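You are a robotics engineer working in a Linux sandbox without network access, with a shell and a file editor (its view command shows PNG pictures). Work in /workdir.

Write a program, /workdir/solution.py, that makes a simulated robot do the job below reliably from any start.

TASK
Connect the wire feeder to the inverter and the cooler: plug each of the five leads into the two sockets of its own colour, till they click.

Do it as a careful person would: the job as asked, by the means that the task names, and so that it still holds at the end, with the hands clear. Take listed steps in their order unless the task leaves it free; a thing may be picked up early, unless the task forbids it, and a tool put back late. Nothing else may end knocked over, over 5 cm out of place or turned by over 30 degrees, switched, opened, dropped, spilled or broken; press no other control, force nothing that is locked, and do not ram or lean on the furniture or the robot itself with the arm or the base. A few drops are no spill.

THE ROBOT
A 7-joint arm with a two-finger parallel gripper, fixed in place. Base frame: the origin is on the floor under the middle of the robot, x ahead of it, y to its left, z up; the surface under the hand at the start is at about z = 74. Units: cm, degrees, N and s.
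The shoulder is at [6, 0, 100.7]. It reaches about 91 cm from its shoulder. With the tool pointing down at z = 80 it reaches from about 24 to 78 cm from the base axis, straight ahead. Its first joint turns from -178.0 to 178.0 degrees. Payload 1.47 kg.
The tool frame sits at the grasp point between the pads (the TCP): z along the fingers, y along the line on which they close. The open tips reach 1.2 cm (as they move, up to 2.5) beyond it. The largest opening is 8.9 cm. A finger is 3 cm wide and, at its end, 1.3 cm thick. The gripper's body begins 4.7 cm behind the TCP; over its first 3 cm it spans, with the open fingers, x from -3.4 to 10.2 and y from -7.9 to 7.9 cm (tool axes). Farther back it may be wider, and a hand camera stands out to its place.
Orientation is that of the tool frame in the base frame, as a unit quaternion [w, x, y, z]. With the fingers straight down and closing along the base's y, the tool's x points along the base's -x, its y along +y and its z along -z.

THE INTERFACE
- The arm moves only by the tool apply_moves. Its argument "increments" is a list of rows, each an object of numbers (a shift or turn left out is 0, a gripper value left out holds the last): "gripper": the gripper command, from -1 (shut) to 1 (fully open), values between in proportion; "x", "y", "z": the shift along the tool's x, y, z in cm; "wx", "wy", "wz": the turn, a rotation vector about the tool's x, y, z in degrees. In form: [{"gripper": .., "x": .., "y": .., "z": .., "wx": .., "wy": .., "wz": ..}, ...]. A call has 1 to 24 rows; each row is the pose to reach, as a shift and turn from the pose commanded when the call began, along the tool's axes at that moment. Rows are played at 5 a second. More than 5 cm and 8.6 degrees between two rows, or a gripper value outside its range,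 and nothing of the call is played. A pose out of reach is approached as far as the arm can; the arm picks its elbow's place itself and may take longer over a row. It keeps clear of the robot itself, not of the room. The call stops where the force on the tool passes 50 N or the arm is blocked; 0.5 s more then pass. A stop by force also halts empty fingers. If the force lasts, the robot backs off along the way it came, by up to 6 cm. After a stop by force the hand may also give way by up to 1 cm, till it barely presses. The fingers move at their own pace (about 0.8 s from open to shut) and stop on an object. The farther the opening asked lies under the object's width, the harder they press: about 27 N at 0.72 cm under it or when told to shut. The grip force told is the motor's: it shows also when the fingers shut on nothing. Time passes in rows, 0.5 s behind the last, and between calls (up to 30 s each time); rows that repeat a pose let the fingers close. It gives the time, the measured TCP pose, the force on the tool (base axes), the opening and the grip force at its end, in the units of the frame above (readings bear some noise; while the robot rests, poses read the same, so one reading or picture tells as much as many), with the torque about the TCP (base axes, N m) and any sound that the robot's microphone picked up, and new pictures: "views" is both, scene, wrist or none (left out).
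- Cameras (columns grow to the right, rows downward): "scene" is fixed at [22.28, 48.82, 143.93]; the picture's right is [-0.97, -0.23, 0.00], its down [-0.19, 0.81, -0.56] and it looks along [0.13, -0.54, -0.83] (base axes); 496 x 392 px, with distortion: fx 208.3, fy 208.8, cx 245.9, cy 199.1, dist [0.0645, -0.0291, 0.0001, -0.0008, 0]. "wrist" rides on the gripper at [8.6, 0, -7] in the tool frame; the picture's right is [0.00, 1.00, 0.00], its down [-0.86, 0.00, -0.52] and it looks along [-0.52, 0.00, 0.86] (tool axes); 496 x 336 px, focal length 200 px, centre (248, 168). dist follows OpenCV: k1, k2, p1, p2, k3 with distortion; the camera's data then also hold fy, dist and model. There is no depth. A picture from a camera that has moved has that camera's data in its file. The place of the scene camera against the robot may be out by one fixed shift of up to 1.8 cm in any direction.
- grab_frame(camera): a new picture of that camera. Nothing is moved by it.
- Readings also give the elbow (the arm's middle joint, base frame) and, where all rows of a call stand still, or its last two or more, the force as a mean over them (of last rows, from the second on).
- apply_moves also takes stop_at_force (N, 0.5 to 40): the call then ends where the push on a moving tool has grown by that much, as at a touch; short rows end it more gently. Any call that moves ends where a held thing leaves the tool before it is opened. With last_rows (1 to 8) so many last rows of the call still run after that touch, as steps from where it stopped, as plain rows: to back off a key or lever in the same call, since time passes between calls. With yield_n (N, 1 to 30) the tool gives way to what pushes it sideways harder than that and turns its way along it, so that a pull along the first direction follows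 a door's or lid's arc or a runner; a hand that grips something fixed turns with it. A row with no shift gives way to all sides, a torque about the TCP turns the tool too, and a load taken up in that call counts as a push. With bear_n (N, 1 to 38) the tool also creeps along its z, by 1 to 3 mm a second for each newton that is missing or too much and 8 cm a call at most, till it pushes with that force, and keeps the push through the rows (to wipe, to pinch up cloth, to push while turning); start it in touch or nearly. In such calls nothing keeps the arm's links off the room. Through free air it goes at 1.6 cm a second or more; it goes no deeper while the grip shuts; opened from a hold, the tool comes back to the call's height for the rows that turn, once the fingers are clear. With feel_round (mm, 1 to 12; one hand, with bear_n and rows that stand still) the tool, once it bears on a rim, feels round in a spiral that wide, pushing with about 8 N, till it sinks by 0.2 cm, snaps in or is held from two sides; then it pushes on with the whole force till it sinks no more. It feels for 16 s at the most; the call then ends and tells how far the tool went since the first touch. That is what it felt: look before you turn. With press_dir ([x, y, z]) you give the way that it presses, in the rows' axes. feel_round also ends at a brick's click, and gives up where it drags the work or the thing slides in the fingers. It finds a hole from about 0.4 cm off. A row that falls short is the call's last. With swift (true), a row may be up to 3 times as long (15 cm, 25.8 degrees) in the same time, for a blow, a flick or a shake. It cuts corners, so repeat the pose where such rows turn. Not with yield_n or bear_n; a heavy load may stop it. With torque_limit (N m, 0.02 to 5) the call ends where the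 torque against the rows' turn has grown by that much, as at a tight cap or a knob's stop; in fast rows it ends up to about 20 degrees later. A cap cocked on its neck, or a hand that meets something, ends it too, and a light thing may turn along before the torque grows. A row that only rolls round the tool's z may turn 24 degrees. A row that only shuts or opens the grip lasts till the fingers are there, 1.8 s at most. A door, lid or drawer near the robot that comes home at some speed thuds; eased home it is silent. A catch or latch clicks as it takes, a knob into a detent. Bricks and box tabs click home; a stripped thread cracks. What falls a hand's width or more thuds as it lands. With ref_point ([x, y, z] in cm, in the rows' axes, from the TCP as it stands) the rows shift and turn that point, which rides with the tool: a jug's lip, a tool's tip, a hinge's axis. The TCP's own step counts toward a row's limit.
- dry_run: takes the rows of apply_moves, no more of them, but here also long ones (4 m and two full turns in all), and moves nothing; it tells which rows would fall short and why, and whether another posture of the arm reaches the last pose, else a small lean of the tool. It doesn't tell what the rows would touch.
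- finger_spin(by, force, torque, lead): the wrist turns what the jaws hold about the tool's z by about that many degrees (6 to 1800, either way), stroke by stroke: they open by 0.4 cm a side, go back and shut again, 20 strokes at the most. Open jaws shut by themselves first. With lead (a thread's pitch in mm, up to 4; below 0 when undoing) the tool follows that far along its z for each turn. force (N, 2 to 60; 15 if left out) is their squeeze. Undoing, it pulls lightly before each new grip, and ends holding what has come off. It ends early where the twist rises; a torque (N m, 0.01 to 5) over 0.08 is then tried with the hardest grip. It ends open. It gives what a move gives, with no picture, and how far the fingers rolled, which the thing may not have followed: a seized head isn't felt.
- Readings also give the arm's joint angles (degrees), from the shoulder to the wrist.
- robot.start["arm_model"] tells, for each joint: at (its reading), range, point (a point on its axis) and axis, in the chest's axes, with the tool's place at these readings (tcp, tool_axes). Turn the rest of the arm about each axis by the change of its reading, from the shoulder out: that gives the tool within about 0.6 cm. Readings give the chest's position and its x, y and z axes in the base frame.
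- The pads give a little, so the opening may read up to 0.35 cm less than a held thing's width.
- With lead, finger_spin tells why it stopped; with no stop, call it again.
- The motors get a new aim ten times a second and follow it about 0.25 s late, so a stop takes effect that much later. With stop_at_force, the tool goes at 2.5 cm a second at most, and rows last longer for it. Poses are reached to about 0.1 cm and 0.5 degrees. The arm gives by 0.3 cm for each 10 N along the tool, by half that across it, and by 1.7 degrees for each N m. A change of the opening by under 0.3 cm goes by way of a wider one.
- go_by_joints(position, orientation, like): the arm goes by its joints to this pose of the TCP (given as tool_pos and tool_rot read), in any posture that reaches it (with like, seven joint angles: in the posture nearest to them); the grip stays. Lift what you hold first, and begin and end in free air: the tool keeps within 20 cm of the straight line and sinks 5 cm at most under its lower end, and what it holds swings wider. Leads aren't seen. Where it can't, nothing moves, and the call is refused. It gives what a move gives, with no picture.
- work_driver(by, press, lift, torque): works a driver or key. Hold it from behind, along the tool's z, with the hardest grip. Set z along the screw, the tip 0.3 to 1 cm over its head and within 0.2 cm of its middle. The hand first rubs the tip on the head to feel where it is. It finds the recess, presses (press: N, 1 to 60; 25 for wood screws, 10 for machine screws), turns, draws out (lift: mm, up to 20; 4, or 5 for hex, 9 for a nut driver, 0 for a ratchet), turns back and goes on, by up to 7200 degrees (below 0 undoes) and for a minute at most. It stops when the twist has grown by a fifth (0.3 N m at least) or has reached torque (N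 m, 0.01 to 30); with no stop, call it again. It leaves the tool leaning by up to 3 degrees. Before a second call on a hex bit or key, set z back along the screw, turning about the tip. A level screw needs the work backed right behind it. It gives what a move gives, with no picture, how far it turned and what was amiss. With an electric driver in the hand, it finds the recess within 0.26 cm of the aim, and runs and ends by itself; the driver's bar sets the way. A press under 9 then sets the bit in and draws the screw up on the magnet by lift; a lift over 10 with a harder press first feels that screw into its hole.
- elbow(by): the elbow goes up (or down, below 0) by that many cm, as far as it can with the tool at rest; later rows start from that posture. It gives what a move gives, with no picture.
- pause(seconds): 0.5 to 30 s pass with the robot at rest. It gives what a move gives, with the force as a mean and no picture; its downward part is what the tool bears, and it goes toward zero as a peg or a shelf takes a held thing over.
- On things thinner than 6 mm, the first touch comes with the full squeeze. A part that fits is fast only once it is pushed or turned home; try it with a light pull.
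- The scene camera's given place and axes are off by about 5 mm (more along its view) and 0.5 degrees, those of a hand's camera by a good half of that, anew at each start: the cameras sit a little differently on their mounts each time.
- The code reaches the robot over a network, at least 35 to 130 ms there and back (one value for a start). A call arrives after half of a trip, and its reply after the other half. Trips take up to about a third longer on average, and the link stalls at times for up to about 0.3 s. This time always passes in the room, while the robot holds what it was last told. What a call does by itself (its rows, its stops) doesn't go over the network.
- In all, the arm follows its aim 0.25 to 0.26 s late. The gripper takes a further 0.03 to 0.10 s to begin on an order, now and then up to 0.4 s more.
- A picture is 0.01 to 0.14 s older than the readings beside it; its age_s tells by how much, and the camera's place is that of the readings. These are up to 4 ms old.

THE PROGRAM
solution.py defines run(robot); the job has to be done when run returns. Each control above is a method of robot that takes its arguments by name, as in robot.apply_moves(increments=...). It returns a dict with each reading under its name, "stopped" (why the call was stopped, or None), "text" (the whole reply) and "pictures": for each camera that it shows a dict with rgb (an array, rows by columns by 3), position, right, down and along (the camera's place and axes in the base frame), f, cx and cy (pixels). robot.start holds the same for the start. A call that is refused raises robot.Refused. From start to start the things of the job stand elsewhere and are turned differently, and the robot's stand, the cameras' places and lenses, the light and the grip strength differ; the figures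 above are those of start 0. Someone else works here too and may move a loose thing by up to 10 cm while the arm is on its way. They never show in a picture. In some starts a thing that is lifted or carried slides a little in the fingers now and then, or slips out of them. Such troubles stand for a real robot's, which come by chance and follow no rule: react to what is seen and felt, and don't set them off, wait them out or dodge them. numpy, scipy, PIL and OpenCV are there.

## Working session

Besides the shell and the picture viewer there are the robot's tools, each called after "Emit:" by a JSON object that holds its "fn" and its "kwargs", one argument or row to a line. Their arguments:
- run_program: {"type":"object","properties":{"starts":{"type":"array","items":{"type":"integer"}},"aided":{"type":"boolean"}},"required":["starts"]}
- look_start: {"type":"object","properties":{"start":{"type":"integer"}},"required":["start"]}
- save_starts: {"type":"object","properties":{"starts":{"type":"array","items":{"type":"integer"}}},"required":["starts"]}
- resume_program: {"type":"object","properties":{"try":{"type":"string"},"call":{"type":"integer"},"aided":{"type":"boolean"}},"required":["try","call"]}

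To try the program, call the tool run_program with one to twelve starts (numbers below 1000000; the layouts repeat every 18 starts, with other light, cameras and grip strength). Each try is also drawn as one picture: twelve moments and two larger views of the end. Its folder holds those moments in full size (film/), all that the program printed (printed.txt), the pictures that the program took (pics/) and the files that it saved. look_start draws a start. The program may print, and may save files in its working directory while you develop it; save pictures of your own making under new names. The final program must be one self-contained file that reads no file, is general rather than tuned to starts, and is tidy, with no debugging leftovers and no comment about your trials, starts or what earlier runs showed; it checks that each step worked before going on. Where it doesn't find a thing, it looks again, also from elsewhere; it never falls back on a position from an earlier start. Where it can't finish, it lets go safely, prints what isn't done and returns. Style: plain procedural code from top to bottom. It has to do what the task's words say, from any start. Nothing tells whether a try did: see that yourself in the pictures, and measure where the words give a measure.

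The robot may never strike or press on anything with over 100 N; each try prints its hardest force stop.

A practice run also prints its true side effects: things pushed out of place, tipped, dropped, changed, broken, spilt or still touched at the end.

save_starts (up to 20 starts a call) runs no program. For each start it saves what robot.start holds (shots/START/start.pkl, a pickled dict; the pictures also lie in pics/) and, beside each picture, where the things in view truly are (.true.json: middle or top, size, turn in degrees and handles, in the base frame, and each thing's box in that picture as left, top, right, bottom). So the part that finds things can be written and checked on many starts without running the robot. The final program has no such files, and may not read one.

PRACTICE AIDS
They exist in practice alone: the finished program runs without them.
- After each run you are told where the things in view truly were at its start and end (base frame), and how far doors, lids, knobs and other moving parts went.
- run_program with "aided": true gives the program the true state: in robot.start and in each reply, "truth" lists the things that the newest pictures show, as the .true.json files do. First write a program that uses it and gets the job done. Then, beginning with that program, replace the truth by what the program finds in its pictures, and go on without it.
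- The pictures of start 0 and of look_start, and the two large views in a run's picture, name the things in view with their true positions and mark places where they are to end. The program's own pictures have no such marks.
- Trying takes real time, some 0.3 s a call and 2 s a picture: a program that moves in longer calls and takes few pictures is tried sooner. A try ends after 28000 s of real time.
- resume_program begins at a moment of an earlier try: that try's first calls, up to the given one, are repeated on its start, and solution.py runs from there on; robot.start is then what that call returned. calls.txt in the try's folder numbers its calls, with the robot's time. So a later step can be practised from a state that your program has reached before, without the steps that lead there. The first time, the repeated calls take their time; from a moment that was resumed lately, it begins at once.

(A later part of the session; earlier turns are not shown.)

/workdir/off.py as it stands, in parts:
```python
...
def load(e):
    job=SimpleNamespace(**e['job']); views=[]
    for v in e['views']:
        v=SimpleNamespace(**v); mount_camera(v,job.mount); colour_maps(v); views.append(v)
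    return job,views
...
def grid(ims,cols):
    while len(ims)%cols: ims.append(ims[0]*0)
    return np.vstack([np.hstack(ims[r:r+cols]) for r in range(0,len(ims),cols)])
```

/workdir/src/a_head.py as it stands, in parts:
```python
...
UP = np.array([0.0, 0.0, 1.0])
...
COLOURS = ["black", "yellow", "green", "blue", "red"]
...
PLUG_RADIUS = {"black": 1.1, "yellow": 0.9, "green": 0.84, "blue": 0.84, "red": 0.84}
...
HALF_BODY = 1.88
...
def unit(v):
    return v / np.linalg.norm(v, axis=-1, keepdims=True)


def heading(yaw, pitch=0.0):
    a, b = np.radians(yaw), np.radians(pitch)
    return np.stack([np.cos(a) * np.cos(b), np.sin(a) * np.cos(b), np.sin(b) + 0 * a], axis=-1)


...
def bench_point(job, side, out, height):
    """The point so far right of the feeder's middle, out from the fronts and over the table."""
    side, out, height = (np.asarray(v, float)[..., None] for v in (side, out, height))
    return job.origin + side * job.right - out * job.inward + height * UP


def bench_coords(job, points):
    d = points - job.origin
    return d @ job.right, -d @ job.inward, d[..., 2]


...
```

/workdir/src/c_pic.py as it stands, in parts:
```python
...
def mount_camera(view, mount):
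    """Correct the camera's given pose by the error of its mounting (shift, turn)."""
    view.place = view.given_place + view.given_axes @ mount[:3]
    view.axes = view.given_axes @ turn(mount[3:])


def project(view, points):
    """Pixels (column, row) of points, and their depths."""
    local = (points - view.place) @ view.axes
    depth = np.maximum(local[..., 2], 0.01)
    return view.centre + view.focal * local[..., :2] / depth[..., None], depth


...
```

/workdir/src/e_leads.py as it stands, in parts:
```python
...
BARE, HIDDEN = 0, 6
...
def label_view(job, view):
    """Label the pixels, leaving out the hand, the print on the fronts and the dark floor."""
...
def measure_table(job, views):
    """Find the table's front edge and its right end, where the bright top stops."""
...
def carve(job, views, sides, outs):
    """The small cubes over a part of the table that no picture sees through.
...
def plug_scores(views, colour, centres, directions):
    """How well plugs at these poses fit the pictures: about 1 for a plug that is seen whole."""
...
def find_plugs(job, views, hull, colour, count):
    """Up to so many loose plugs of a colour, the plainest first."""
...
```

```bash
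cd /workdir && cat src/d_sockets.py src/dev.py ex5.py off.py t8.py
```

```text
# ---------------------------------------------------------------- finding the sockets

def match_socket_row(job, view):
    """Find the row of coloured discs in a picture from afar: score, yaw and middle."""
    cell = 0.6
    x, y = np.meshgrid(*(np.arange(-100.0, 100.0, cell),) * 2)
    grid = np.stack([x, y, np.full_like(x, ROUGH_TABLE_Z + SOCKET_HEIGHT)], axis=-1)
    pixels, _ = project(view, grid)
    blobs = {colour: np.minimum(cv2.GaussianBlur(sample(view.maps[colour], pixels), (0, 0), 1.4) / 0.5, 1)
             for colour in HUE}
    best = (0.0, 0.0, None)
    looking = yaw_of(view.axes[:, 2])
    for yaw in looking + np.arange(-90.0, 90.0, 1.5):
        dx, dy, _ = -heading(yaw - 90.0) / cell
        score = sum(cv2.warpAffine(blobs[colour], np.float32([[1, 0, side * dx], [0, 1, side * dy]]), x.shape)
                    for colour, side in SOCKETS if colour in HUE)
        if score.max() > best[0]:
            best = (score.max(), yaw, grid.reshape(-1, 3)[score.argmax()])
    return best


def find_disc(job, view, colour, guess, search):
    """The pixel of a socket's middle, from the rim of its disc; None if that isn't well seen."""
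    cell = 0.2
    span = np.arange(-round((search + 2.7) / cell), round((search + 2.7) / cell) + 1) * cell
    across, upward = np.meshgrid(span, span)
    patch = guess + across[..., None] * job.right + upward[..., None] * UP
    radius = np.hypot(across, upward)
    ring, around = (radius > 1.2) & (radius < 1.85), (radius > 2.15) & (radius < 2.7)
    kernel = (ring / ring.sum() - around / around.sum()).astype(np.float32)
    response = cv2.filter2D(sample(view.maps[colour], project(view, patch)[0]), -1, kernel)
    response[radius > search] = 0.0
    if response.max() < 0.35:
        return None
    middle = patch.reshape(-1, 3)[response.argmax()]

    angles, radii = np.arange(72) * np.pi / 36, np.linspace(1.45, 2.5, 22)
    circle = np.column_stack([np.cos(angles), np.sin(angles), np.ones(72)])
    spokes = circle[:, :2] @ np.array([job.right, UP])
    for _ in range(4):
        rays = sample(view.image, project(view, middle + spokes[:, None] * radii[:, None])[0], 9.0)
        inner, outer = rays[:, :3].mean(axis=1), rays[:, -3:].mean(axis=1)
        disc, panel = np.median(inner, axis=0), np.median(outer, axis=0)
        contrast = np.linalg.norm(disc - panel)
        good = ((np.linalg.norm(inner - disc, axis=1) < 0.3 * contrast)
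                & (np.linalg.norm(outer - panel, axis=1) < 0.3 * contrast))
        if good.sum() < 30:
            return None
        step = (inner - outer)[good, None]
        inside = ((rays[good] - outer[good, None]) * step).sum(-1) / (step ** 2).sum(-1)
        rim = radii[0] + (np.clip(inside, -0.1, 1.1).sum(axis=1) - 0.5) * (radii[1] - radii[0])
        fit = np.linalg.lstsq(circle[good], rim, rcond=None)[0]
        middle = middle + fit[0] * job.right + fit[1] * UP
    if good.sum() < 54 or np.std(circle[good] @ fit - rim) > 0.07 or abs(fit[2] - DISC_RADIUS) > 0.3:
        return None
    return project(view, middle)[0]


def adjust_sockets(job, views, search):
    """Solve for the sockets' places and the camera's mounting; gives each socket's sightings."""
    sightings = [[(k, find_disc(job, view, colour, job.sockets[k], search))
                  for k, (colour, _) in enumerate(SOCKETS) if colour in HUE or search < 2.0]
                 for view in views]
    sightings = [[(k, pixel) for k, pixel in seen if pixel is not None] for seen in sightings]
    counts = np.bincount([k for seen in sightings for k, _ in seen], minlength=len(SOCKETS))
    if (counts >= 2).sum() < 4:
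        raise Trouble("too few sockets seen")
    sides = np.array([side for _, side in SOCKETS])

    def misfit(values):
        mount, middle, yaw, offsets = values[:6], values[6:9], values[9], values[10:].reshape(-1, 3)
        sockets = middle + sides[:, None] * heading(yaw - 90.0) + offsets
        errors = [mount, 0.2 * offsets.ravel()]
        errors += [3.0 * np.diff(offsets[list(machine)], axis=0).ravel() for machine in MACHINES]
        for view, seen in zip(views, sightings):
            mount_camera(view, mount)
            errors += [project(view, sockets[k])[0] - pixel for k, pixel in seen]
        return np.concatenate(errors)

    start = np.r_[job.mount, job.origin + SOCKET_HEIGHT * UP, job.yaw, np.zeros(3 * len(SOCKETS))]
    values = least_squares(misfit, start, loss="soft_l1", f_scale=0.5, max_nfev=25).x
    if np.median(np.abs(misfit(values))) > 1.0:
        raise Trouble("the pictures of the sockets don't agree")
    job.mount = values[:6]
    job.sockets = values[6:9] + sides[:, None] * heading(values[9] - 90.0) + values[10:].reshape(-1, 3)
    along, middle = np.polyfit(sides, job.sockets, 1)
    set_bench(job, middle - SOCKET_HEIGHT * UP, yaw_of(along) + 90.0)
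    return counts


def socket_view(job, side, out, height, yaw, tilt, roll=0.0):
    axes = turn(roll * heading(job.yaw + yaw)) @ tool_axes(job.yaw + yaw, tilt)
    return look_from(job, bench_point(job, side, out, height), axes, 1)


def measure_sockets(job):
    """Look at the fronts from several sides, first from a safe distance."""
    job.sockets = bench_point(job, [side for _, side in SOCKETS], 0.0, SOCKET_HEIGHT)
    views = [socket_view(job, side, 19.0, 21.0, yaw, 25.0) for side, yaw in ((18, 0), (0, 5), (-16, 20))]
    adjust_sockets(job, views, 4.0)
    for pose in ((-23, 10, 12, 20, 25), (-10, 11, 13, 50, 10), (2, 9, 12, 5, 5, -20),
                 (12, 11, 14, 45, 35), (22, 10, 12, 5, 25, 15), (14, 11, 13, -25, 15)):
        views.append(socket_view(job, *pose))
    counts = adjust_sockets(job, views, 1.0)
    for k in np.flatnonzero(counts < 2):
        views += [socket_view(job, SOCKETS[k][1] + side, 10, 12, 10 + 3 * side, 25) for side in (0, 6)]
    if counts.min() < 2 and adjust_sockets(job, views, 1.5).min() < 1:
        raise Trouble("a socket isn't to be seen")


def find_sockets(job):
    """Find the machines, turning to look around if they aren't in the first picture."""
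    view = make_view(job, job.robot.start)
    for toward in (0.0, 40.0, -40.0, 80.0, -80.0, None):
        score, yaw, middle = match_socket_row(job, view)
        if score > 3.3:
            set_bench(job, middle - SOCKET_HEIGHT * UP, yaw)
            try:
                return measure_sockets(job)
            except Trouble as trouble:
                print("Looking again:", trouble)
                job.mount = np.zeros(6)
        if toward is not None:
            view = look_from(job, *home_pose(job, toward, 1), 1)
    raise Trouble("the machines' sockets weren't found")




# ---- development wrapper
import pickle, time
np.set_printoptions(precision=2, suppress=True, linewidth=200)
DUMP = []
def keep(tag, job, views, **more):
    DUMP.append(dict(tag=tag, clock=job.reply['clock'], truth=[t for v in views for t in (getattr(v,'truth',None) or [])],
        job={k: v for k, v in vars(job).items() if k not in ('robot', 'reply', 'views')}, **more,
        views=[{k: v for k, v in vars(v).items() if k in ('rgb','focal','centre','given_place','given_axes','tool_place','tool_axes','opening')} for v in views]))
_make_view = make_view
def make_view(job, reply):
    v = _make_view(job, reply); v.truth = reply.get('truth'); return v
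_run = run
def run(robot):
    try:
        _run(robot)
    finally:
        pickle.dump(DUMP, open('dump.pkl', 'wb'))
def run(robot):
    job = SimpleNamespace(robot=robot, arm=robot.start["arm_model"], chest=np.array(robot.start["chest position"]), mount=np.zeros(6), heard=[])
    job.shoulder = job.chest + job.arm["point"][0]
    set_bench(job, ROUGH_TABLE_Z * UP, 0.0)
    take_reading(job, robot.start)
    global adjust_sockets
    old=adjust_sockets
    def adjust_sockets(job,views,search):
        keep('cal',job,views)
        c=old(job,views,search); print(job.reply['clock'],c,job.mount,job.yaw,job.origin); return c
    find_sockets(job)
    print(np.array(bench_coords(job,job.sockets)))
    views=[socket_view(job,*p) for p in ((22,21,22,0,5),(0,12,24,5,-8),(-21,21,22,15,5))]
    keep('survey',job,views)
    print(job.reply['clock'],job.reply['joint angles'])
import pickle,glob,time,sys
for f in sorted(glob.glob('/workdir/src/[a-z]_*.py')): exec(compile(open(f).read(),f,'exec'))
np.set_printoptions(precision=2, suppress=True, linewidth=200)
def load(e):
    job=SimpleNamespace(**e['job']); views=[]
    for v in e['views']:
        v=SimpleNamespace(**v); mount_camera(v,job.mount); colour_maps(v); views.append(v)
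    return job,views
PAL={'black':(255,0,255),'yellow':(0,255,255),'green':(0,255,0),'blue':(255,80,0),'red':(0,0,255)}
def paint(v):
    o=sum(v.maps[c][...,None]*np.array(PAL[c]) for c in PAL)
    return np.clip(o,0,255).astype(np.uint8)
def grid(ims,cols):
    while len(ims)%cols: ims.append(ims[0]*0)
    return np.vstack([np.hstack(ims[r:r+cols]) for r in range(0,len(ims),cols)])
from off import *
bad=0
for f in sorted(glob.glob('runs/00[78]_*/dump.pkl')):
    D=pickle.load(open(f,'rb'));e=D[-1]
    job,views=load(e)
    t0=time.time()
    measure_table(job,views)
    for v in views: label_view(job,v)
    hull=carve(job,views,(-52,job.table_end+1),(0,34));t1=time.time()
    T={(t['name'],tuple(t['centre'])):t for t in e['truth'] if 'plug' in t['name']}
    line=[];E=[]
    for c in COLOURS:
        P=find_plugs(job,views,hull,c,3)
        for k,p in enumerate(P):
            ts=[t for t in T.values() if t['name']==c+' plug']
            t=min(ts,key=lambda t:np.linalg.norm(t['centre']-p.centre))
            d=p.centre-t['centre'];dy=(yaw_of(p.direction)-t['yaw'])%180-90
            if k==2: line.append(f'  extra {c} {p.score:.2f} {p.fit:.2f}');continue
            err=np.r_[d@p.direction,d@np.cross(UP,p.direction),d[2],dy,abs(pitch_of(p.direction))-abs(t['tilt']-90)]
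            E.append(err)
            if np.abs(err[:3]).max()>.3 or np.abs(err[3:]).max()>4 or p.score<.7 or len(p.cable)<10: line.append(f'  {c} {err} s{p.score:.2f} f{p.fit:.2f} n{len(p.cable)}')
        if len(P)<2: line.append('  MISSING '+c)
    print(f[5:16],job.table_end,job.table_depth,len(hull.points),'%.1f %.1fs'%(t1-t0,time.time()-t1),np.median(E,0),np.median(np.abs(E),0))
    print('\n'.join(line))
```

```bash
cd /workdir && cat src/e_leads.py; ls runs; ls runs/007_* | head
```

```text
# ---------------------------------------------------------------- finding the leads
# Each pixel is labelled as bare ground, as one of the COLOURS (1 to 5) or as telling nothing.

BARE, HIDDEN = 0, 6
VOXEL = 0.33


def label_of(colour):
    return COLOURS.index(colour) + 1


def finger_reach(opening):
    """How far the fingertips are beyond the tool point."""
    return 2.5 - 0.6 * (opening / FULL_OPENING) ** 2


def box_corners(xs, ys, zs):
    return np.array([[x, y, z] for x in xs for y in ys for z in zs], float)


def hand_mask(view):
    """The pixels that the hand covers."""
    mask = np.zeros(view.rgb.shape[:2], np.uint8)
    half, tip = view.opening / 2.0, finger_reach(view.opening)
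    boxes = [box_corners((-3.4, 2.6), (-8, 8), (-4.7, -4.6))]
    for side in (-1, 1):
        boxes.append(box_corners((-1.7, 1.7), (side * (half - 0.1), side * (half + 1.2)), (-2, tip + 0.1)))
        boxes.append(box_corners((-1.9, 1.9), (side * (half - 0.3), side * (half + 3.2)), (-4.7, tip - 2.6)))
    for box in boxes:
        pixels, _ = project(view, view.tool_place + box @ view.tool_axes.T)
        cv2.fillConvexPoly(mask, cv2.convexHull(np.round(pixels).astype(np.int32)), 1)
    return mask > 0


def label_view(job, view):
    """Label the pixels, leaving out the hand, the print on the fronts and the dark floor."""
    rows, columns = np.indices(view.rgb.shape[:2])
    rays = np.dstack([(np.dstack([columns, rows]) - view.centre) / view.focal, np.ones(rows.shape)])
    rays = rays @ view.axes.T
    side, out, height = bench_coords(job, view.place)
    to_table = height / np.maximum(-rays[..., 2], 1e-3)
    to_front = out / np.maximum(rays @ job.inward, 1e-3)
    side, out, height = bench_coords(job, view.place + rays * np.minimum(to_table, to_front)[..., None])
    maps = np.array([view.maps[colour] for colour in COLOURS])
    labels = np.where(maps.sum(axis=0) > 0.5, maps.argmax(axis=0) + 1, BARE).astype(np.uint8)
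    off_table = (out < 0.25) | (out > job.table_depth - 0.4) | (side > job.table_end - 0.4)
    labels[off_table & (labels == label_of("black"))] = HIDDEN
    labels[(out > 0.25) & off_table & (labels == BARE)] = HIDDEN
    for place in bench_coords(job, job.sockets)[0]:
        labels[(out < 0.01) & (np.hypot(side - place, height - SOCKET_HEIGHT) < DISC_RADIUS + 0.25)] = HIDDEN
    labels[hand_mask(view)] = HIDDEN
    view.labels = np.pad(labels, 1, constant_values=HIDDEN)
    view.solid = cv2.distanceTransform((view.labels != BARE).astype(np.uint8), cv2.DIST_L2, 3)


def pixel_index(view, points):
    """Where points fall in the padded label picture, as flat indices, and their depths."""
    pixels, depth = project(view, points)
    height, width = view.labels.shape
    column = np.clip(pixels[..., 0] + 1.5, 0, width - 1).astype(np.int32)
    row = np.clip(pixels[..., 1] + 1.5, 0, height - 1).astype(np.int32)
    return row * width + column, depth


def measure_table(job, views):
    """Find the table's front edge and its right end, where the bright top stops."""
    def edge(steps, points):
        bright = np.array([np.median(sample(view.image.max(axis=2), project(view, points)[0], 0.0), axis=1)
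                           for view in views]).max(axis=0)
        return steps[np.flatnonzero(bright > 0.45).max(initial=0)]

    steps = np.arange(25.0, 55.0, 0.25)
    job.table_end = edge(steps, bench_point(job, steps[:, None], np.arange(4.0, 24.0), 0.0))
    job.table_depth = edge(steps, bench_point(job, np.arange(-25.0, 20.0), steps[:, None], 0.0))


def carve(job, views, sides, outs):
    """The small cubes over a part of the table that no picture sees through.

    Gives their places, their colours' labels, and the radius of the ball that fits round each.
    """
    grid = np.meshgrid(np.arange(*sides, VOXEL), np.arange(max(outs[0], 0.4), outs[1], VOXEL),
                       np.arange(0.4, 8.0, VOXEL), indexing="ij")
    points = bench_point(job, *(axis.ravel() for axis in grid))
    votes, room = np.zeros((len(points), HIDDEN + 1), np.int8), np.full(len(points), 9.0)
    for view in views:
        grown = np.where(view.labels == BARE, cv2.dilate(view.labels, cv2.getStructuringElement(cv2.MORPH_CROSS, (3, 3))),
                         view.labels)
        index, depth = pixel_index(view, points)
        seen = grown.ravel()[index]
        kept = seen != BARE
        points, votes = points[kept], votes[kept]
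        votes[np.arange(len(points)), seen[kept]] += 1
        room = np.minimum(room[kept], (view.solid.ravel()[index] * depth / view.focal)[kept])
    best = votes[:, 1:HIDDEN].max(axis=1)
    kept = (best >= 2) & (2 * best >= votes[:, 1:HIDDEN].sum(axis=1))
    return SimpleNamespace(points=points[kept], votes=votes[kept], room=room[kept],
                           labels=votes[kept, 1:HIDDEN].argmax(axis=1) + 1)


def evidence(colour, own, other, bare):
    """A table of scores by label."""
    table = np.full(HIDDEN + 1, float(other))
    table[[BARE, HIDDEN, label_of(colour)]] = bare, 0.0, own
    return table


def plug_scores(views, colour, centres, directions):
    """How well plugs at these poses fit the pictures: about 1 for a plug that is seen whole."""
    radius = PLUG_RADIUS[colour]
    body = evidence(colour, 1.0, 0.0 if colour != "black" else -0.3, -2.0) / 24.0
    beside = evidence(colour, -1.0, 0.0, 0.0) / 20.0
    cable = evidence(colour, 1.0, 0.2, -1.0) / 20.0
    pin = evidence(colour, -1.0, 0.0, 0.0) / 20.0
    if colour != "yellow":
        pin[label_of("yellow")] = 1.0 / 20.0
    probes = [(t, w * radius, body) for t in (-1.55, -0.8, 0.0, 0.8, 1.55) for w in (-0.8, -0.3, 0.3, 0.8)]
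    probes += [(t, w * (radius + 0.35), beside) for t in (-1.4, -0.5, 0.5, 1.4) for w in (-1, 1)]
    probes += [(t, w * 0.9 * radius, beside) for t in (-2.9, 2.8) for w in (-1, 1)]
    probes += [(t, 0.0, cable) for t in (-3.5, -4.1, -4.7)] + [(t, 0.0, pin) for t in (2.6, 2.9, 3.6)]
    along, across, tables = (np.array(column) for column in zip(*probes))
    total, weight = 0.0, 0.0
    for view in views:
        sideways = unit(np.cross(directions, view.place - centres))
        points = (centres[:, None] + along[:, None] * directions[:, None] + across[:, None] * sideways[:, None])
        seen = view.labels.ravel()[pixel_index(view, points)[0]]
        total = total + tables[np.arange(len(probes)), seen].sum(axis=1)
        weight = weight + (seen[:, :20] != HIDDEN).mean(axis=1)
    return total / np.maximum(weight, 2.0)


def outline(view, colour, centre, direction):
    """Points on a plug's outline as this view sees it, and steps that lead outward from them."""
    radius = 1.03 * PLUG_RADIUS[colour]
    sideways = unit(np.cross(direction, view.place - centre))
    facing = np.cross(sideways, direction)
    offsets, tangents, outward = [], [], []
    for side in (-1, 1):
        for t, r in [(t, radius) for t in np.linspace(-1.5, 1.5, 7)] + [(-3.5, CABLE_RADIUS[colour])]:
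            offsets.append(t * direction + side * r * sideways)
            tangents.append(direction)
            outward.append(side * sideways)
    for end in (-1, 1):
        open_face = end * direction @ (view.place - centre - end * HALF_BODY * direction) > 0
        bulge = -facing if open_face else facing
        whole = not open_face and (colour != "black" or end > 0)
        for angle in np.radians((-50, -25, 0, 25, 50) if whole else (-50, 50)):
            offsets.append(end * HALF_BODY * direction + radius * (np.cos(angle) * bulge + np.sin(angle) * sideways))
            tangents.append(np.cos(angle) * sideways - np.sin(angle) * bulge)
            outward.append(end * direction)
    return np.array(offsets), np.array(tangents), np.array(outward)


def refine_plug(job, views, colour, centre, direction):
    """Fit a plug's pose to the edges of its body; gives the pose and the share of edges found."""
    steps = np.linspace(-1.0, 1.0, 25)
    for reach in (0.6, 0.45, 0.3, 0.3):
        across = unit(np.cross(UP, direction))
        lever = np.array([np.cross(direction, across), across])
        rows, gaps, tried = [], [], 0
        for view in views:
            offsets, tangents, outward = outline(view, colour, centre, direction)
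            points = centre + offsets
            pixels, depth = project(view, points)
            along = project(view, points + 0.1 * tangents)[0] - pixels
            normals = unit(along[:, ::-1] * (1, -1))
            normals *= np.sign(((project(view, points + 0.1 * outward)[0] - pixels) * normals).sum(1))[:, None]
            span = reach * view.focal / depth + 1.0
            profile = sample(view.maps[colour], pixels[:, None] + (span[:, None] * steps)[..., None] * normals[:, None])
            falls = (profile[:, :-1] >= 0.5) & (profile[:, 1:] < 0.5)
            at = np.where(falls, np.abs(steps[:-1] + 0.04), 9.0).argmin(axis=1)
            before, after = (profile[np.arange(len(at)), at + k] for k in (0, 1))
            gap = span * (steps[at] + (before - 0.5) / np.maximum(before - after, 1e-6) * (steps[1] - steps[0]))
            in_sight = view.labels.ravel()[pixel_index(view, points)[0]] != HIDDEN
            tried += in_sight.sum()
            found = falls.any(axis=1) & in_sight
            moves = np.stack([((project(view, points + 0.01 * e)[0] - pixels) * normals).sum(1) / 0.01
                              for e in np.eye(3)], axis=1)
            turns = (moves @ lever.T) * (offsets @ direction)[:, None]
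            rows.append(np.column_stack([moves, turns, view.focal / depth])[found])
            gaps.append(gap[found])
        rows, gaps = np.vstack(rows), np.concatenate(gaps)
        change = np.zeros(6)
        for _ in range(5):
            weights = 1.0 / (1.0 + ((gaps - rows @ change) / (2.5 * reach)) ** 2)
            change = np.linalg.solve((rows.T * weights) @ rows + np.diag([3, 3, 3, 30, 30, 300]),
                                     (rows.T * weights) @ gaps)
        centre, direction = centre + change[:3], unit(direction + change[3:5] @ lever)
    return centre, direction, (np.abs(gaps - rows @ change) < 1.0).sum() / max(tried, 1)


def trace_cable(job, views, colour, centre, direction):
    """Points along the cable, about 1 cm apart, from the plug's ferrule on."""
    table = evidence(colour, 1.0, 0.3, -1.0)
    floor = job.origin[2] + CABLE_RADIUS[colour]
    point, back = centre - (HALF_BODY + FERRULE_LENGTH) * direction, -direction
    yaws, pitches = (grid.ravel() for grid in np.meshgrid(np.arange(-27.0, 28.0, 3.0), np.arange(-12.0, 13.0, 3.0)))
    path = [point]
    for _ in range(13):
        ways = heading(yaw_of(back) + yaws, 0.8 * pitch_of(back) + pitches)
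        ahead = point + ways[:, None] * np.array([0.7, 1.3, 1.9, 2.5])[:, None]
        ahead[..., 2] = np.maximum(ahead[..., 2], floor)
        score, weight = 0.0, 0.0
        for view in views:
            sideways = 0.7 * CABLE_RADIUS[colour] * unit(np.cross(ways, view.place - point))[:, None]
            seen = view.labels.ravel()[pixel_index(view, np.concatenate([ahead - sideways, ahead + sideways], 1))[0]]
            score, weight = score + table[seen].mean(axis=1), weight + (seen != HIDDEN).mean(axis=1)
        score = score / np.maximum(weight, 1.5) - 0.003 * np.abs(yaws) - 0.006 * np.abs(pitches)
        if score.max() < 0.1:
            break
        step = point + ways[score.argmax()]
        step[2] = max(step[2], floor)
        point, back = step, unit(step - point)
        path.append(point)


def finish_plug(job, views, colour, centre, direction):
    centre, direction, fit = refine_plug(job, views, colour, centre, direction)
    score = plug_scores(views, colour, centre[None], direction[None])[0]
    return SimpleNamespace(colour=colour, centre=centre, direction=direction, fit=fit, score=score,
                           cable=trace_cable(job, views, colour, centre, direction))


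def find_plugs(job, views, hull, colour, count):
    """Up to so many loose plugs of a colour, the plainest first."""
    radius = PLUG_RADIUS[colour]
    side, out, height = bench_coords(job, hull.points)
    likely = ((hull.votes[:, label_of(colour)] >= 1) & (hull.room > 0.6 * radius) & (height > radius - 0.25)
              & (out > 1.0) & ~((height > 3.5) & (out < 4.5)) & (side > -52.0))
    centres = hull.points[likely][np.argsort(-hull.votes[likely, label_of(colour)] - hull.room[likely])[:2500]]
    if not len(centres):
        return []
    yaws = np.arange(0.0, 360.0, 12.0)
    scores = np.array([plug_scores(views, colour, centres, np.tile(heading(yaw), (len(centres), 1))) for yaw in yaws])
    plugs = []
    while len(plugs) < count + 3 and scores.max() > 0.15:
        k, n = np.unravel_index(scores.argmax(), scores.shape)
        near = np.flatnonzero(np.linalg.norm(centres - centres[n], axis=1) < 0.8)
        tries = np.array([(m, yaws[k] + yaw, pitch) for m in near for yaw in (-6, 0, 6) for pitch in (-24, -12, 0, 12, 24)])
        starts, directions = centres[tries[:, 0].astype(int)], heading(tries[:, 1], tries[:, 2])
        best = (plug_scores(views, colour, starts, directions) - 0.002 * np.abs(tries[:, 2])).argmax()
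        plug = finish_plug(job, views, colour, starts[best], directions[best])
        scores[:, near] = -1.0
        if plug.score > 0.2:
            plugs.append(plug)
            offsets = centres - plug.centre
            along = offsets @ plug.direction
            beside = np.linalg.norm(np.cross(offsets, plug.direction) * (1, 1, 1), axis=1)
            scores[:, (np.abs(along) < 3.0) & (beside < 1.4 * radius)] = -1.0
    chosen = []
    for plug in sorted(plugs, key=lambda plug: -plug.score - 0.5 * plug.fit):
        if all(np.linalg.norm(plug.centre - other.centre) > 1.7 * radius for other in chosen):
            chosen.append(plug)
    return chosen[:count]


002_start1
003_start4
004_start4
005_start4
006_start4
007_start11
007_start8
008_start1
008_start14
008_start16
008_start17
008_start2
008_start22
008_start3
008_start5
008_start7
008_start9
runs/007_start11:
calls.txt
dump.pkl
film
film.png
pics
printed.txt
solution.py

runs/007_start8:
```

```bash
cd /workdir && cat > t9.py <<'EOF'
from off import *
f=sys.argv[1]
D=pickle.load(open(f,'rb'));e=D[-1]
job,views=load(e)
measure_table(job,views)
ims=[]
LP=np.array([(40,40,40),(255,0,255),(0,255,255),(0,255,0),(255,80,0),(0,0,255),(150,150,150)],np.uint8)
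for v in views:
    label_view(job,v)
    ims.append(v.rgb[...,::-1].copy())
for v in views:
    ims.append(LP[v.labels[1:-1,1:-1]])
cv2.imwrite('tmp/a.png',grid(ims,3))
EOF
python t9.py runs/008_start2/dump.pkl; python t8.py 2>&1 | head -60
```

```text
007_start11 35.75 32.0 9246 0.6 0.4s [-0.13  0.05 -0.04  0.11  0.38] [0.13 0.05 0.04 0.27 0.38]
  MISSING yellow
  green [-0.21  0.04 -0.05 -0.03  0.43] s0.48 f0.83 n14
  MISSING blue
007_start8/ 35.75 32.25 10976 0.7 0.6s [-0.2   0.04 -0.03 -0.18  0.76] [0.21 0.04 0.06 0.43 0.76]
  black [-0.33  0.03 -0.08  0.59  0.75] s1.05 f0.74 n14
  MISSING yellow
  green [-0.3   0.09  0.07 -0.08  0.78] s0.75 f0.83 n14
  MISSING green
  MISSING blue
008_start1/ 35.75 31.75 12276 0.5 0.7s [-0.07 -0.01 -0.    0.31  0.63] [0.15 0.01 0.01 0.49 0.63]
  black [-0.13 -0.16 -0.42 -1.77  4.13] s0.88 f0.75 n11
  MISSING blue
008_start14 35.75 32.0 10681 0.5 0.5s [-0.07 -0.   -0.05  0.15  0.46] [0.08 0.02 0.05 0.36 1.06]
  MISSING black
  MISSING green
  MISSING blue
008_start16 35.75 31.5 11616 0.6 0.5s [-0.11 -0.04 -0.03 -0.1   0.88] [0.11 0.08 0.04 0.52 0.88]
  black [-0.11 -0.09 -0.16 -6.9  20.61] s0.63 f0.56 n10
  black [-0.59  0.66  1.9   9.12 24.62] s0.48 f0.35 n8
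  MISSING yellow
  MISSING green
  MISSING blue
008_start17 35.75 32.0 11550 0.5 1.0s [-0.11 -0.    0.04  0.5   3.08] [0.11 0.03 0.05 0.53 3.08]
  black [-0.11 -0.08 -0.63  0.54 13.03] s0.83 f0.66 n14
  black [-0.45  1.21  4.1  29.99 21.17] s0.22 f0.33 n1
  yellow [-0.01 -0.14  0.21 -9.98 11.57] s0.98 f0.96 n14
  yellow [-0.08  0.02  0.06  3.71  5.58] s0.98 f0.91 n14
  MISSING blue
008_start2/ 35.75 32.25 11435 0.5 0.8s [-0.09  0.03 -0.06  0.23  0.57] [0.09 0.03 0.06 0.25 0.57]

008_start22 35.75 32.25 11146 0.6 0.4s [ 0.02 -0.05 -0.13  0.69  2.49] [0.05 0.05 0.13 0.69 2.49]
  black [-0.06 -0.03 -0.24  1.09  4.74] s0.93 f0.70 n14
  black [ 0.05 -0.07 -0.26  5.12  8.83] s0.87 f0.75 n14
  MISSING yellow
  MISSING green
  MISSING blue
008_start3/ 35.75 31.75 9087 0.5 0.5s [-0.11 -0.03 -0.09  0.08  2.21] [0.14 0.04 0.09 0.87 2.21]
  black [-0.16 -0.03 -0.33  0.01  1.16] s0.94 f0.77 n14
  black [ 0.01 -0.08 -0.34  0.72  4.83] s0.92 f0.68 n14
  green [-0.13 -0.07 -0.1  -1.88  9.7 ] s0.97 f0.84 n14
  MISSING green
  blue [ 0.14 -0.08 -0.09 -1.39  4.74] s0.78 f0.70 n14
  MISSING blue
008_start5/ 35.75 31.75 9720 0.5 0.3s [-0.12 -0.12 -0.06  0.07  0.53] [0.12 0.12 0.06 0.32 0.53]
  black [ 0.   -0.05 -0.34  1.21  5.76] s0.95 f0.71 n14
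  MISSING black
  MISSING yellow
  MISSING blue
008_start7/ 35.75 32.25 11747 0.5 0.4s [-0.17 -0.06  0.    0.33  0.03] [0.17 0.06 0.05 0.33 0.81]
  black [-0.38 -0.11  0.01  2.04  2.38] s0.90 f0.71 n14
  MISSING yellow
  MISSING green
  MISSING blue
008_start9/ 35.75 32.25 11927 0.5 0.4s [-0.09 -0.   -0.02  0.76  1.46] [0.09 0.03 0.03 1.38 1.46]
  black [-0.12  0.02 -0.11 -2.61  4.08] s0.76 f0.57 n14
  black [-0.2  -0.02 -0.03  1.81  3.71] s0.69 f0.66 n14
  yellow [-0.02  0.08 -0.11  1.45  1.38] s0.68 f0.62 n14
  MISSING green
  MISSING blue
```

View /workdir/tmp/a.png

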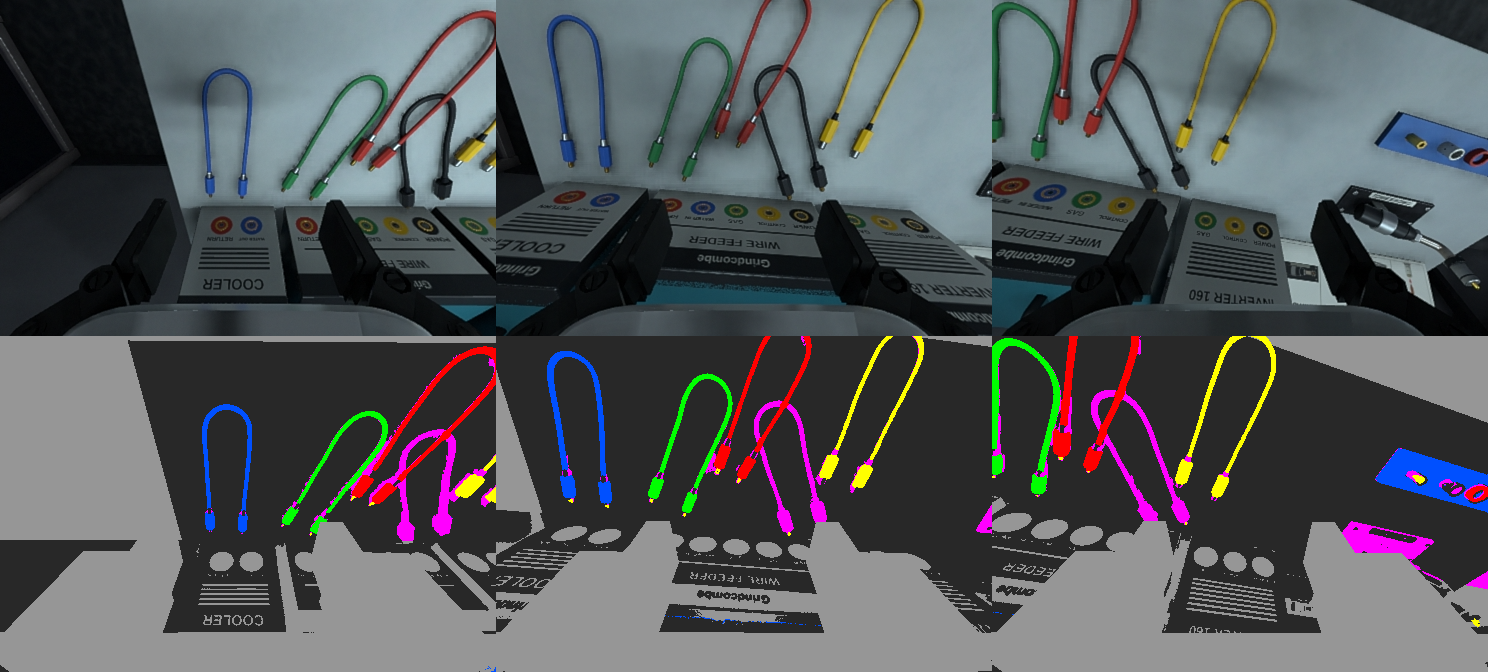

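```bash
cd /workdir && python t9.py runs/008_start7/dump.pkl
```

```text
(no output)
```

View /workdir/tmp/a.png

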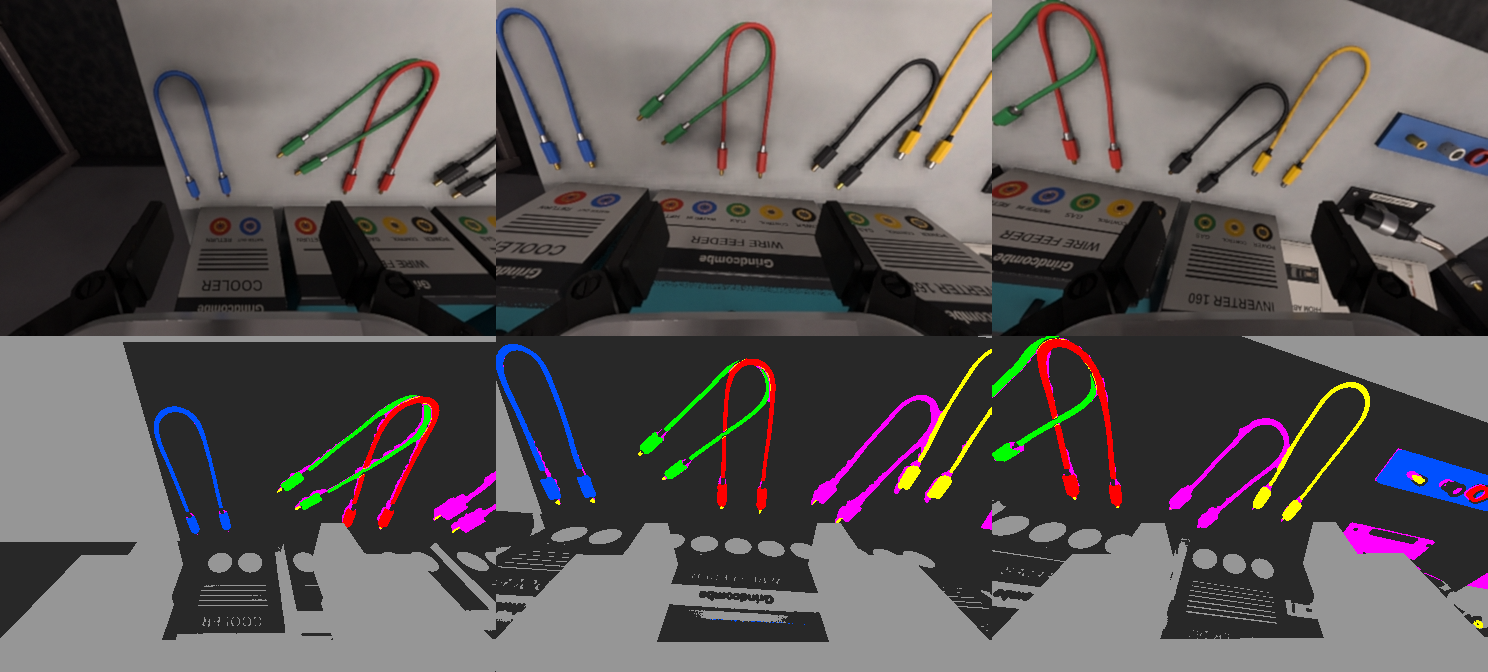

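```bash
cd /workdir && cat > t10.py <<'EOF'
from off import *
f=sys.argv[1]
D=pickle.load(open(f,'rb'));e=D[-1]
job,views=load(e)
measure_table(job,views)
for v in views: label_view(job,v)
hull=carve(job,views,(-52,job.table_end+1),(0,34))
T={(t['name'],tuple(t['centre'])):t for t in e['truth'] if 'plug' in t['name']}
for t in T.values():
    c=t['name'].split()[0]; p=np.array(t['centre'])
    d=np.linalg.norm(hull.points-p,axis=1); k=d.argmin()
    s=[plug_scores(views,c,p[None],heading(t['yaw']+a)[None])[0] for a in (90,-90)]
    print(c,np.array(bench_coords(job,p)),d[k],hull.room[k],hull.votes[k],np.array(s))
for c in COLOURS:
    print(c,[(np.array(bench_coords(job,p.centre)),round(p.score,2)) for p in find_plugs(job,views,hull,c,4)])
EOF
python t10.py runs/008_start7/dump.pkl
```

```text
yellow [-32.87  11.59   0.85] 0.1254632956726208 0.1610764853655684 [0 0 2 0 0 0 1] [0.98 0.58]
yellow [-27.    12.65   0.85] 0.15107468182214626 0.15815644173559507 [0 0 2 0 0 0 1] [0.96 0.54]
black [-19.     5.94   1.05] 0.06938661104445734 1.1527914570903035 [0 3 0 0 0 0 0] [0.95 0.55]
black [-13.84   8.98   1.05] 0.12413560465862122 1.1416029231253886 [0 3 0 0 0 0 0] [0.88 0.45]
red [-3.45  7.08  0.75] 0.094498712143172 0.7247179534324392 [0 0 0 0 0 3 0] [1.05 0.62]
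red [3.27 7.16 0.85] 0.2543888731946948 0.6483565194108045 [0 0 0 0 0 3 0] [0.91 0.54]
green [10.9  10.7   0.85] 0.18742901580310534 0.8809347644724097 [0 0 0 3 0 0 0] [0.9  0.54]
green [14.51 14.45  0.75] 0.2101115804451099 0.12451337090370945 [0 0 0 2 0 0 1] [0.97 0.57]
blue [25.76  6.46  0.75] 0.17618951326020876 0.33745140230083387 [0 0 0 0 2 0 1] [1.01 0.63]
blue [31.7   5.62  0.75] 0.14032561046728942 0.13608714760127236 [0 0 0 0 2 0 1] [1.03 0.63]
black [(array([-19.09,   6.32,   1.06]), np.float64(0.9)), (array([-13.94,   9.27,   0.99]), np.float64(0.91))]
yellow []
green [(array([10.81, 10.84,  0.86]), np.float64(0.92))]
blue []
red [(array([-3.39,  7.14,  0.8 ]), np.float64(1.05)), (array([3.33, 7.11, 0.8 ]), np.float64(1.03))]
```

```bash
cd /workdir && python - <<'EOF'
import re
s=open('src/e_leads.py').read()
s=s.replace("""    view.solid = cv2.distanceTransform((view.labels != BARE).astype(np.uint8), cv2.DIST_L2, 3)
""","""    view.solid = cv2.distanceTransform((view.labels != BARE).astype(np.uint8), cv2.DIST_L2, 3)
    view.solid[view.labels == HIDDEN] = 99.0
""")
s=s.replace("""        change = np.zeros(6)
        for _ in range(5):
            weights = 1.0 / (1.0 + ((gaps - rows @ change) / (2.5 * reach)) ** 2)
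            change = np.linalg.solve((rows.T * weights) @ rows + np.diag([3, 3, 3, 30, 30, 300]),
                                     (rows.T * weights) @ gaps)
""","""        ends = np.array([-HALF_BODY, HALF_BODY])
        rises = np.column_stack([np.tile(UP, (2, 1)), np.outer(ends, lever[:, 2]), np.zeros(2)])
        sunk = job.origin[2] + PLUG_RADIUS[colour] - centre[2] - ends * direction[2]
        change, on_table = np.zeros(6), np.zeros(2)
        for _ in range(6):
            weights = 1.0 / (1.0 + ((gaps - rows @ change) / (2.5 * reach)) ** 2)
            change = np.linalg.solve(
                (rows.T * weights) @ rows + (rises.T * on_table) @ rises + np.diag([3, 3, 3, 30, 30, 300]),
                (rows.T * weights) @ gaps + (rises.T * on_table) @ sunk)
            on_table = 1e4 * (rises @ change < sunk)
""")
open('src/e_leads.py','w').write(s)
EOF
python t8.py 2>&1 | head -70
python - <<'EOF'
from off import *
for f in ('runs/008_start7/dump.pkl','runs/008_start2/dump.pkl'):
    D=pickle.load(open(f,'rb'));e=D[-1]
    job,views=load(e)
    T={(t['name'],tuple(t.get('centre',t.get('top',(0,0,0))))):t for t in e['truth'] if 'plug' not in t['name']}
    for (n,c),t in T.items(): print(n,np.array(bench_coords(job,np.array(c))),t.get('size'),round(t.get('yaw',0)-job.yaw))
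    print()
EOF
```

```text
007_start11 35.75 32.0 9246 0.7 0.8s [-0.11  0.05  0.02 -0.14  0.  ] [0.11 0.05 0.02 0.3  0.  ]
  green [-0.24  0.06  0.02 -0.18  0.  ] s0.57 f0.85 n14
007_start8/ 35.75 32.25 10976 0.6 0.8s [-0.18  0.04  0.02 -0.08  0.22] [0.18 0.04 0.03 0.13 0.22]
  black [-0.34  0.04 -0.    0.11  0.01] s0.95 f0.74 n14
  black [-0.35  0.04 -0.    0.03  0.  ] s0.93 f0.75 n14
  green [-0.33  0.03  0.09 -0.07  0.52] s0.80 f0.83 n14
  green [-0.3   0.09  0.07 -0.09  0.77] s0.75 f0.83 n14
008_start1/ 35.75 31.75 12276 0.8 1.2s [-0.15 -0.01  0.03  0.34  0.01] [0.17 0.02 0.03 0.4  0.01]
  black [-0.31 -0.05 -0.01  0.32  0.01] s0.90 f0.64 n11
  extra black 0.55 0.52
008_start14 35.75 32.0 10681 0.7 1.1s [-0.13 -0.   -0.    0.01  0.  ] [0.13 0.02 0.   0.47 0.  ]
  black [-0.32  0.01 -0.14 -0.25 -1.99] s0.92 f0.72 n14
  black [-2.35 -2.03  4.1   2.35 12.69] s0.77 f0.57 n11
008_start16 35.75 31.5 11616 0.6 1.3s [-0.12 -0.07  0.01  0.    0.  ] [0.12 0.07 0.01 0.37 0.19]
  black [-0.28 -0.07 -0.07 -0.55 -0.06] s0.83 f0.52 n9
  black [-0.34 -0.07 -0.14  1.05 -3.17] s0.61 f0.63 n14
  extra black 0.48 0.35
  extra blue 0.32 0.62
008_start17 35.75 32.0 11550 0.7 1.1s [-0.05 -0.01  0.05 -0.08  0.15] [0.09 0.03 0.05 0.48 0.15]
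  black [-0.18 -0.04  0.13 -0.68  5.85] s0.88 f0.65 n14
  black [ 1.54  0.52  4.08 13.11 46.9 ] s0.48 f0.53 n14
  yellow [-0.07 -0.07  0.14 -3.02  4.11] s0.98 f0.96 n14
  green [-0.31  0.03  0.04 -0.21  0.01] s0.82 f0.88 n14
008_start2/ 35.75 32.25 11435 0.5 0.8s [-0.13  0.05  0.02  0.22  0.01] [0.13 0.05 0.02 0.26 0.01]

008_start22 35.75 32.25 11146 0.5 1.2s [-0.14 -0.06  0.    0.17  0.  ] [0.18 0.06 0.   0.26 0.  ]
  yellow [  0.29  -0.41   0.47 -13.69  15.79] s0.81 f0.67 n14
008_start3/ 35.75 31.75 9087 0.6 1.1s [-0.17 -0.05  0.03  0.34  0.01] [0.17 0.05 0.03 0.34 0.01]
  black [-0.32 -0.1   0.02  0.62  0.01] s0.93 f0.67 n14
  blue [-0.21  0.01  0.01  0.    0.22] s0.68 f0.76 n14
  blue [-0.17 -0.07  0.03  0.5  -0.45] s0.65 f0.72 n14
  extra blue 0.55 0.61
008_start5/ 35.75 31.75 9720 0.6 0.7s [-0.14 -0.1  -0.01  0.09  0.01] [0.14 0.1  0.01 0.3  0.01]
  MISSING black
  yellow [-0.16 -0.28  0.12  3.73  5.1 ] s0.93 f0.97 n14
008_start7/ 35.75 32.25 11747 0.5 1.1s [-0.21 -0.06  0.09  0.25  0.  ] [0.21 0.06 0.09 0.25 0.01]
  black [-0.33 -0.15  0.05  0.27  0.01] s0.90 f0.74 n14
  green [-0.3  -0.03  0.09  0.22  0.  ] s0.79 f0.87 n14
008_start9/ 35.75 32.25 11927 0.5 1.0s [-0.15 -0.    0.06  0.05  0.01] [0.15 0.02 0.06 0.2  0.08]
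  black [-0.22 -0.03  0.    1.19  2.38] s0.68 f0.66 n14
  yellow [ 0.    0.06 -0.08  1.01  0.  ] s0.70 f0.60 n14
  extra green 0.40 0.67
yellow control lead [-32.1   23.54   0.45] None -45
black power lead [-22.4   17.39   0.55] None -45
red water hose [ 0.08 18.68  0.65] None -45
green gas hose [ 4.04 20.38  0.65] None -45
blue water hose [30.35 17.57  0.45] None -45
brass tip holder [-47.09  22.97   2.45] [1.2, 1.4, 2.6] -90

yellow control lead [-18.6   24.83   0.52] None 0
black power lead [-6.29 15.23  0.62] None 0
red water hose [-2.4  23.93  0.82] None 0
green gas hose [ 7.51 17.34  0.52] None 0
blue water hose [25.11 17.75  0.52] None 0
brass tip holder [-47.    23.02   2.52] [1.2, 1.4, 2.6] -90
```

```bash
cd /workdir && python - <<'EOF'
import json,glob
import numpy as np
for s in (0,1,2,3,5):
    for f in glob.glob(f'shots/{s}/pics/*scene.true.json'):
        T=json.load(open(f))
        T=T['things'] if isinstance(T,dict) and 'things' in T else T
        for t in T:
            if 'plug' in t['name'] or 'lead' in t['name'] or 'hose' in t['name']: continue
            print(s,{k:v for k,v in t.items() if k not in('box',)})
EOF
```

```text
2 {'name': 'brass tip holder', 'centre': [35.6, 28.0, 76.5], 'size': [1.2, 1.4, 2.6], 'yaw': -90.0, 'tilt': 0, 'foot_top_z': [75.2, 77.8]}
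```

View /workdir/start0/pics/000_scene.png

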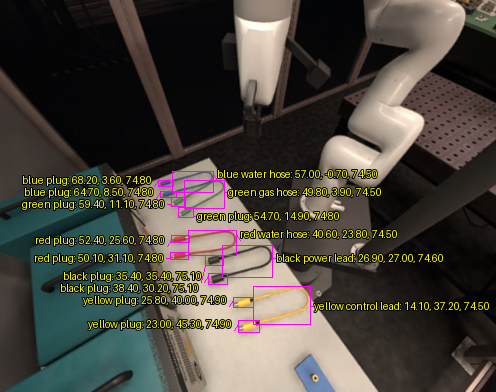

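```bash
cd /workdir && cat > t11.py <<'EOF'
from off import *
D=pickle.load(open('runs/008_start2/dump.pkl','rb'))
job,views=load(D[-1]); j2,v2=load(D[-2]); 
for v in v2: mount_camera(v,job.mount)
vs=[v2[2],v2[4],views[2],v2[3]]
ims=[]
for v in vs:
    im=cv2.resize(np.clip(v.image*190,0,255).astype(np.uint8)[...,::-1],None,fx=1.5,fy=1.5)
    for s in (-40,-45,-50):
        for o in (5,10,15,20):
            p=project(v,bench_point(job,s,o,np.array([0.,5.,10.])))[0]*1.5
            cv2.polylines(im,[p.astype(np.int32)],False,(0,255,0) if s==-40 else (0,255,255) if s==-45 else (0,0,255),1)
            for q in p: cv2.circle(im,tuple(q.astype(int)),2,(255,0,0),-1)
    ims.append(im)
cv2.imwrite('tmp/a.png',grid(ims,2))
EOF
python t11.py
```

```text
(no output)
```

View /workdir/tmp/a.png

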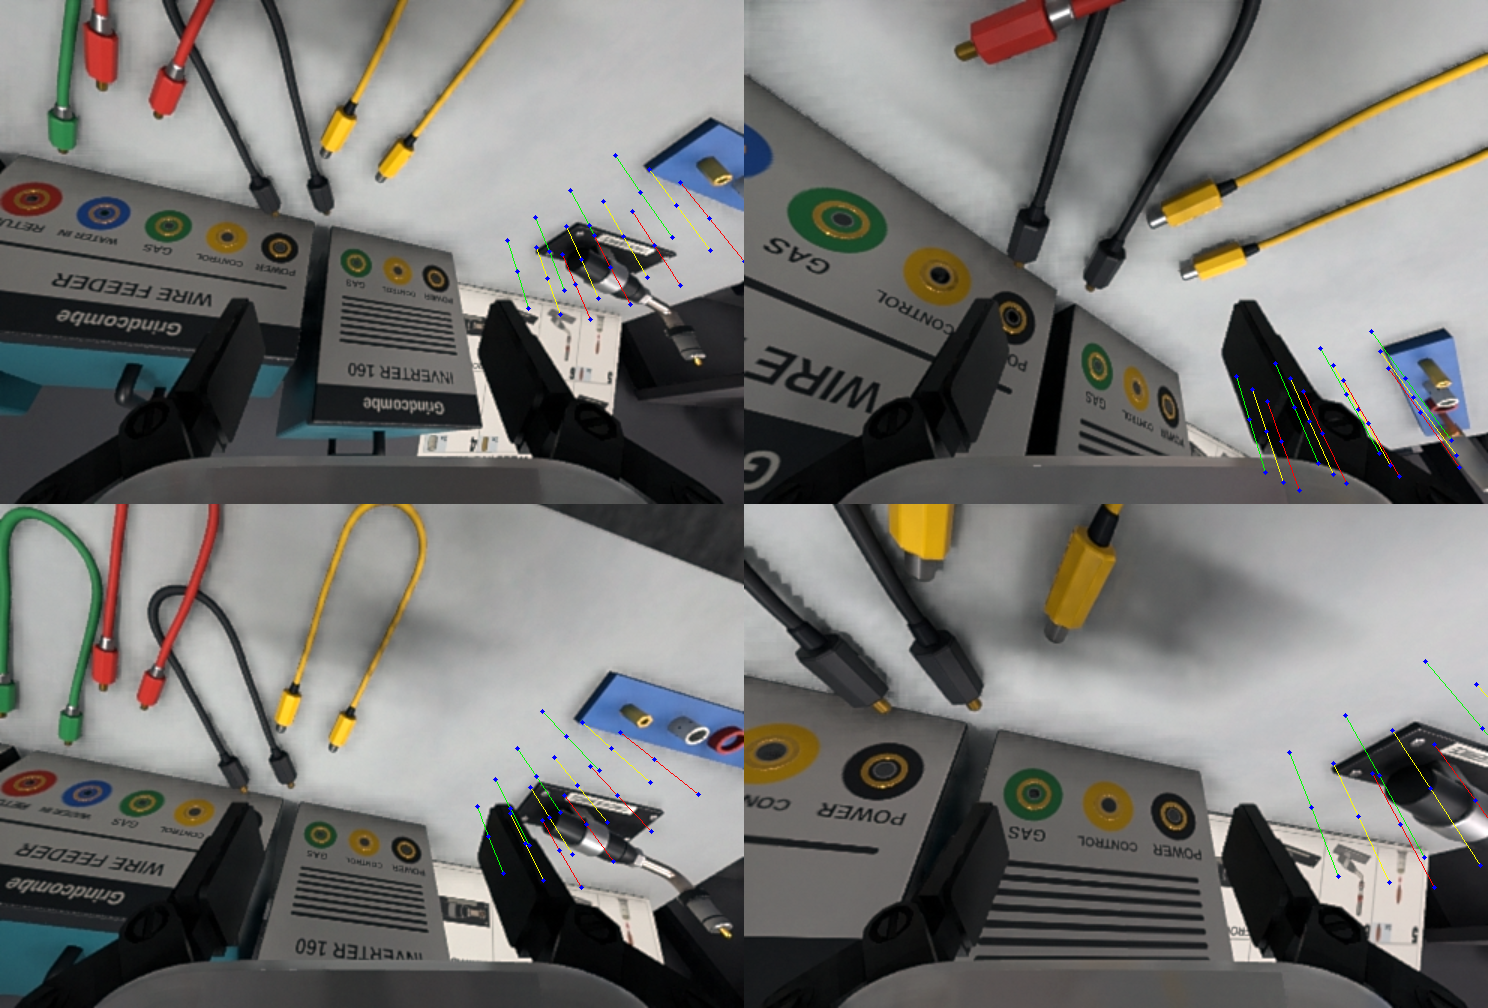

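```bash
cd /workdir && cat >> t11.py <<'EOF'
def tri(obs):
    A=np.zeros((3,3));b=np.zeros(3)
    for v,p in obs:
        d=unit(v.axes@np.r_[(np.array(p)/1.5-v.centre)/v.focal,1]);M=np.eye(3)-np.outer(d,d);A+=M;b+=M@v.place
    return np.array(bench_coords(job,np.linalg.solve(A,b)))
print(tri([(vs[0],(697,360)),(vs[2],(728,931-504))]), tri([(vs[0],(640,295)),(vs[2],(628,862-504))]), tri([(vs[0],(582,268)),(vs[2],(555,822-504))]),tri([(vs[0],(721,179)),(vs[2],(644,721-504))]))
print('inverter top corners',tri([(vs[0],(314,424)),(vs[1],(1100-744,504))]))
EOF
python t11.py
```

```text
[-62.64   7.69  14.41] [-55.55   8.39   7.48] [-45.42   9.7    5.68] [-47.38  22.91   3.47]
inverter top corners [-15.1    5.78  19.03]
```

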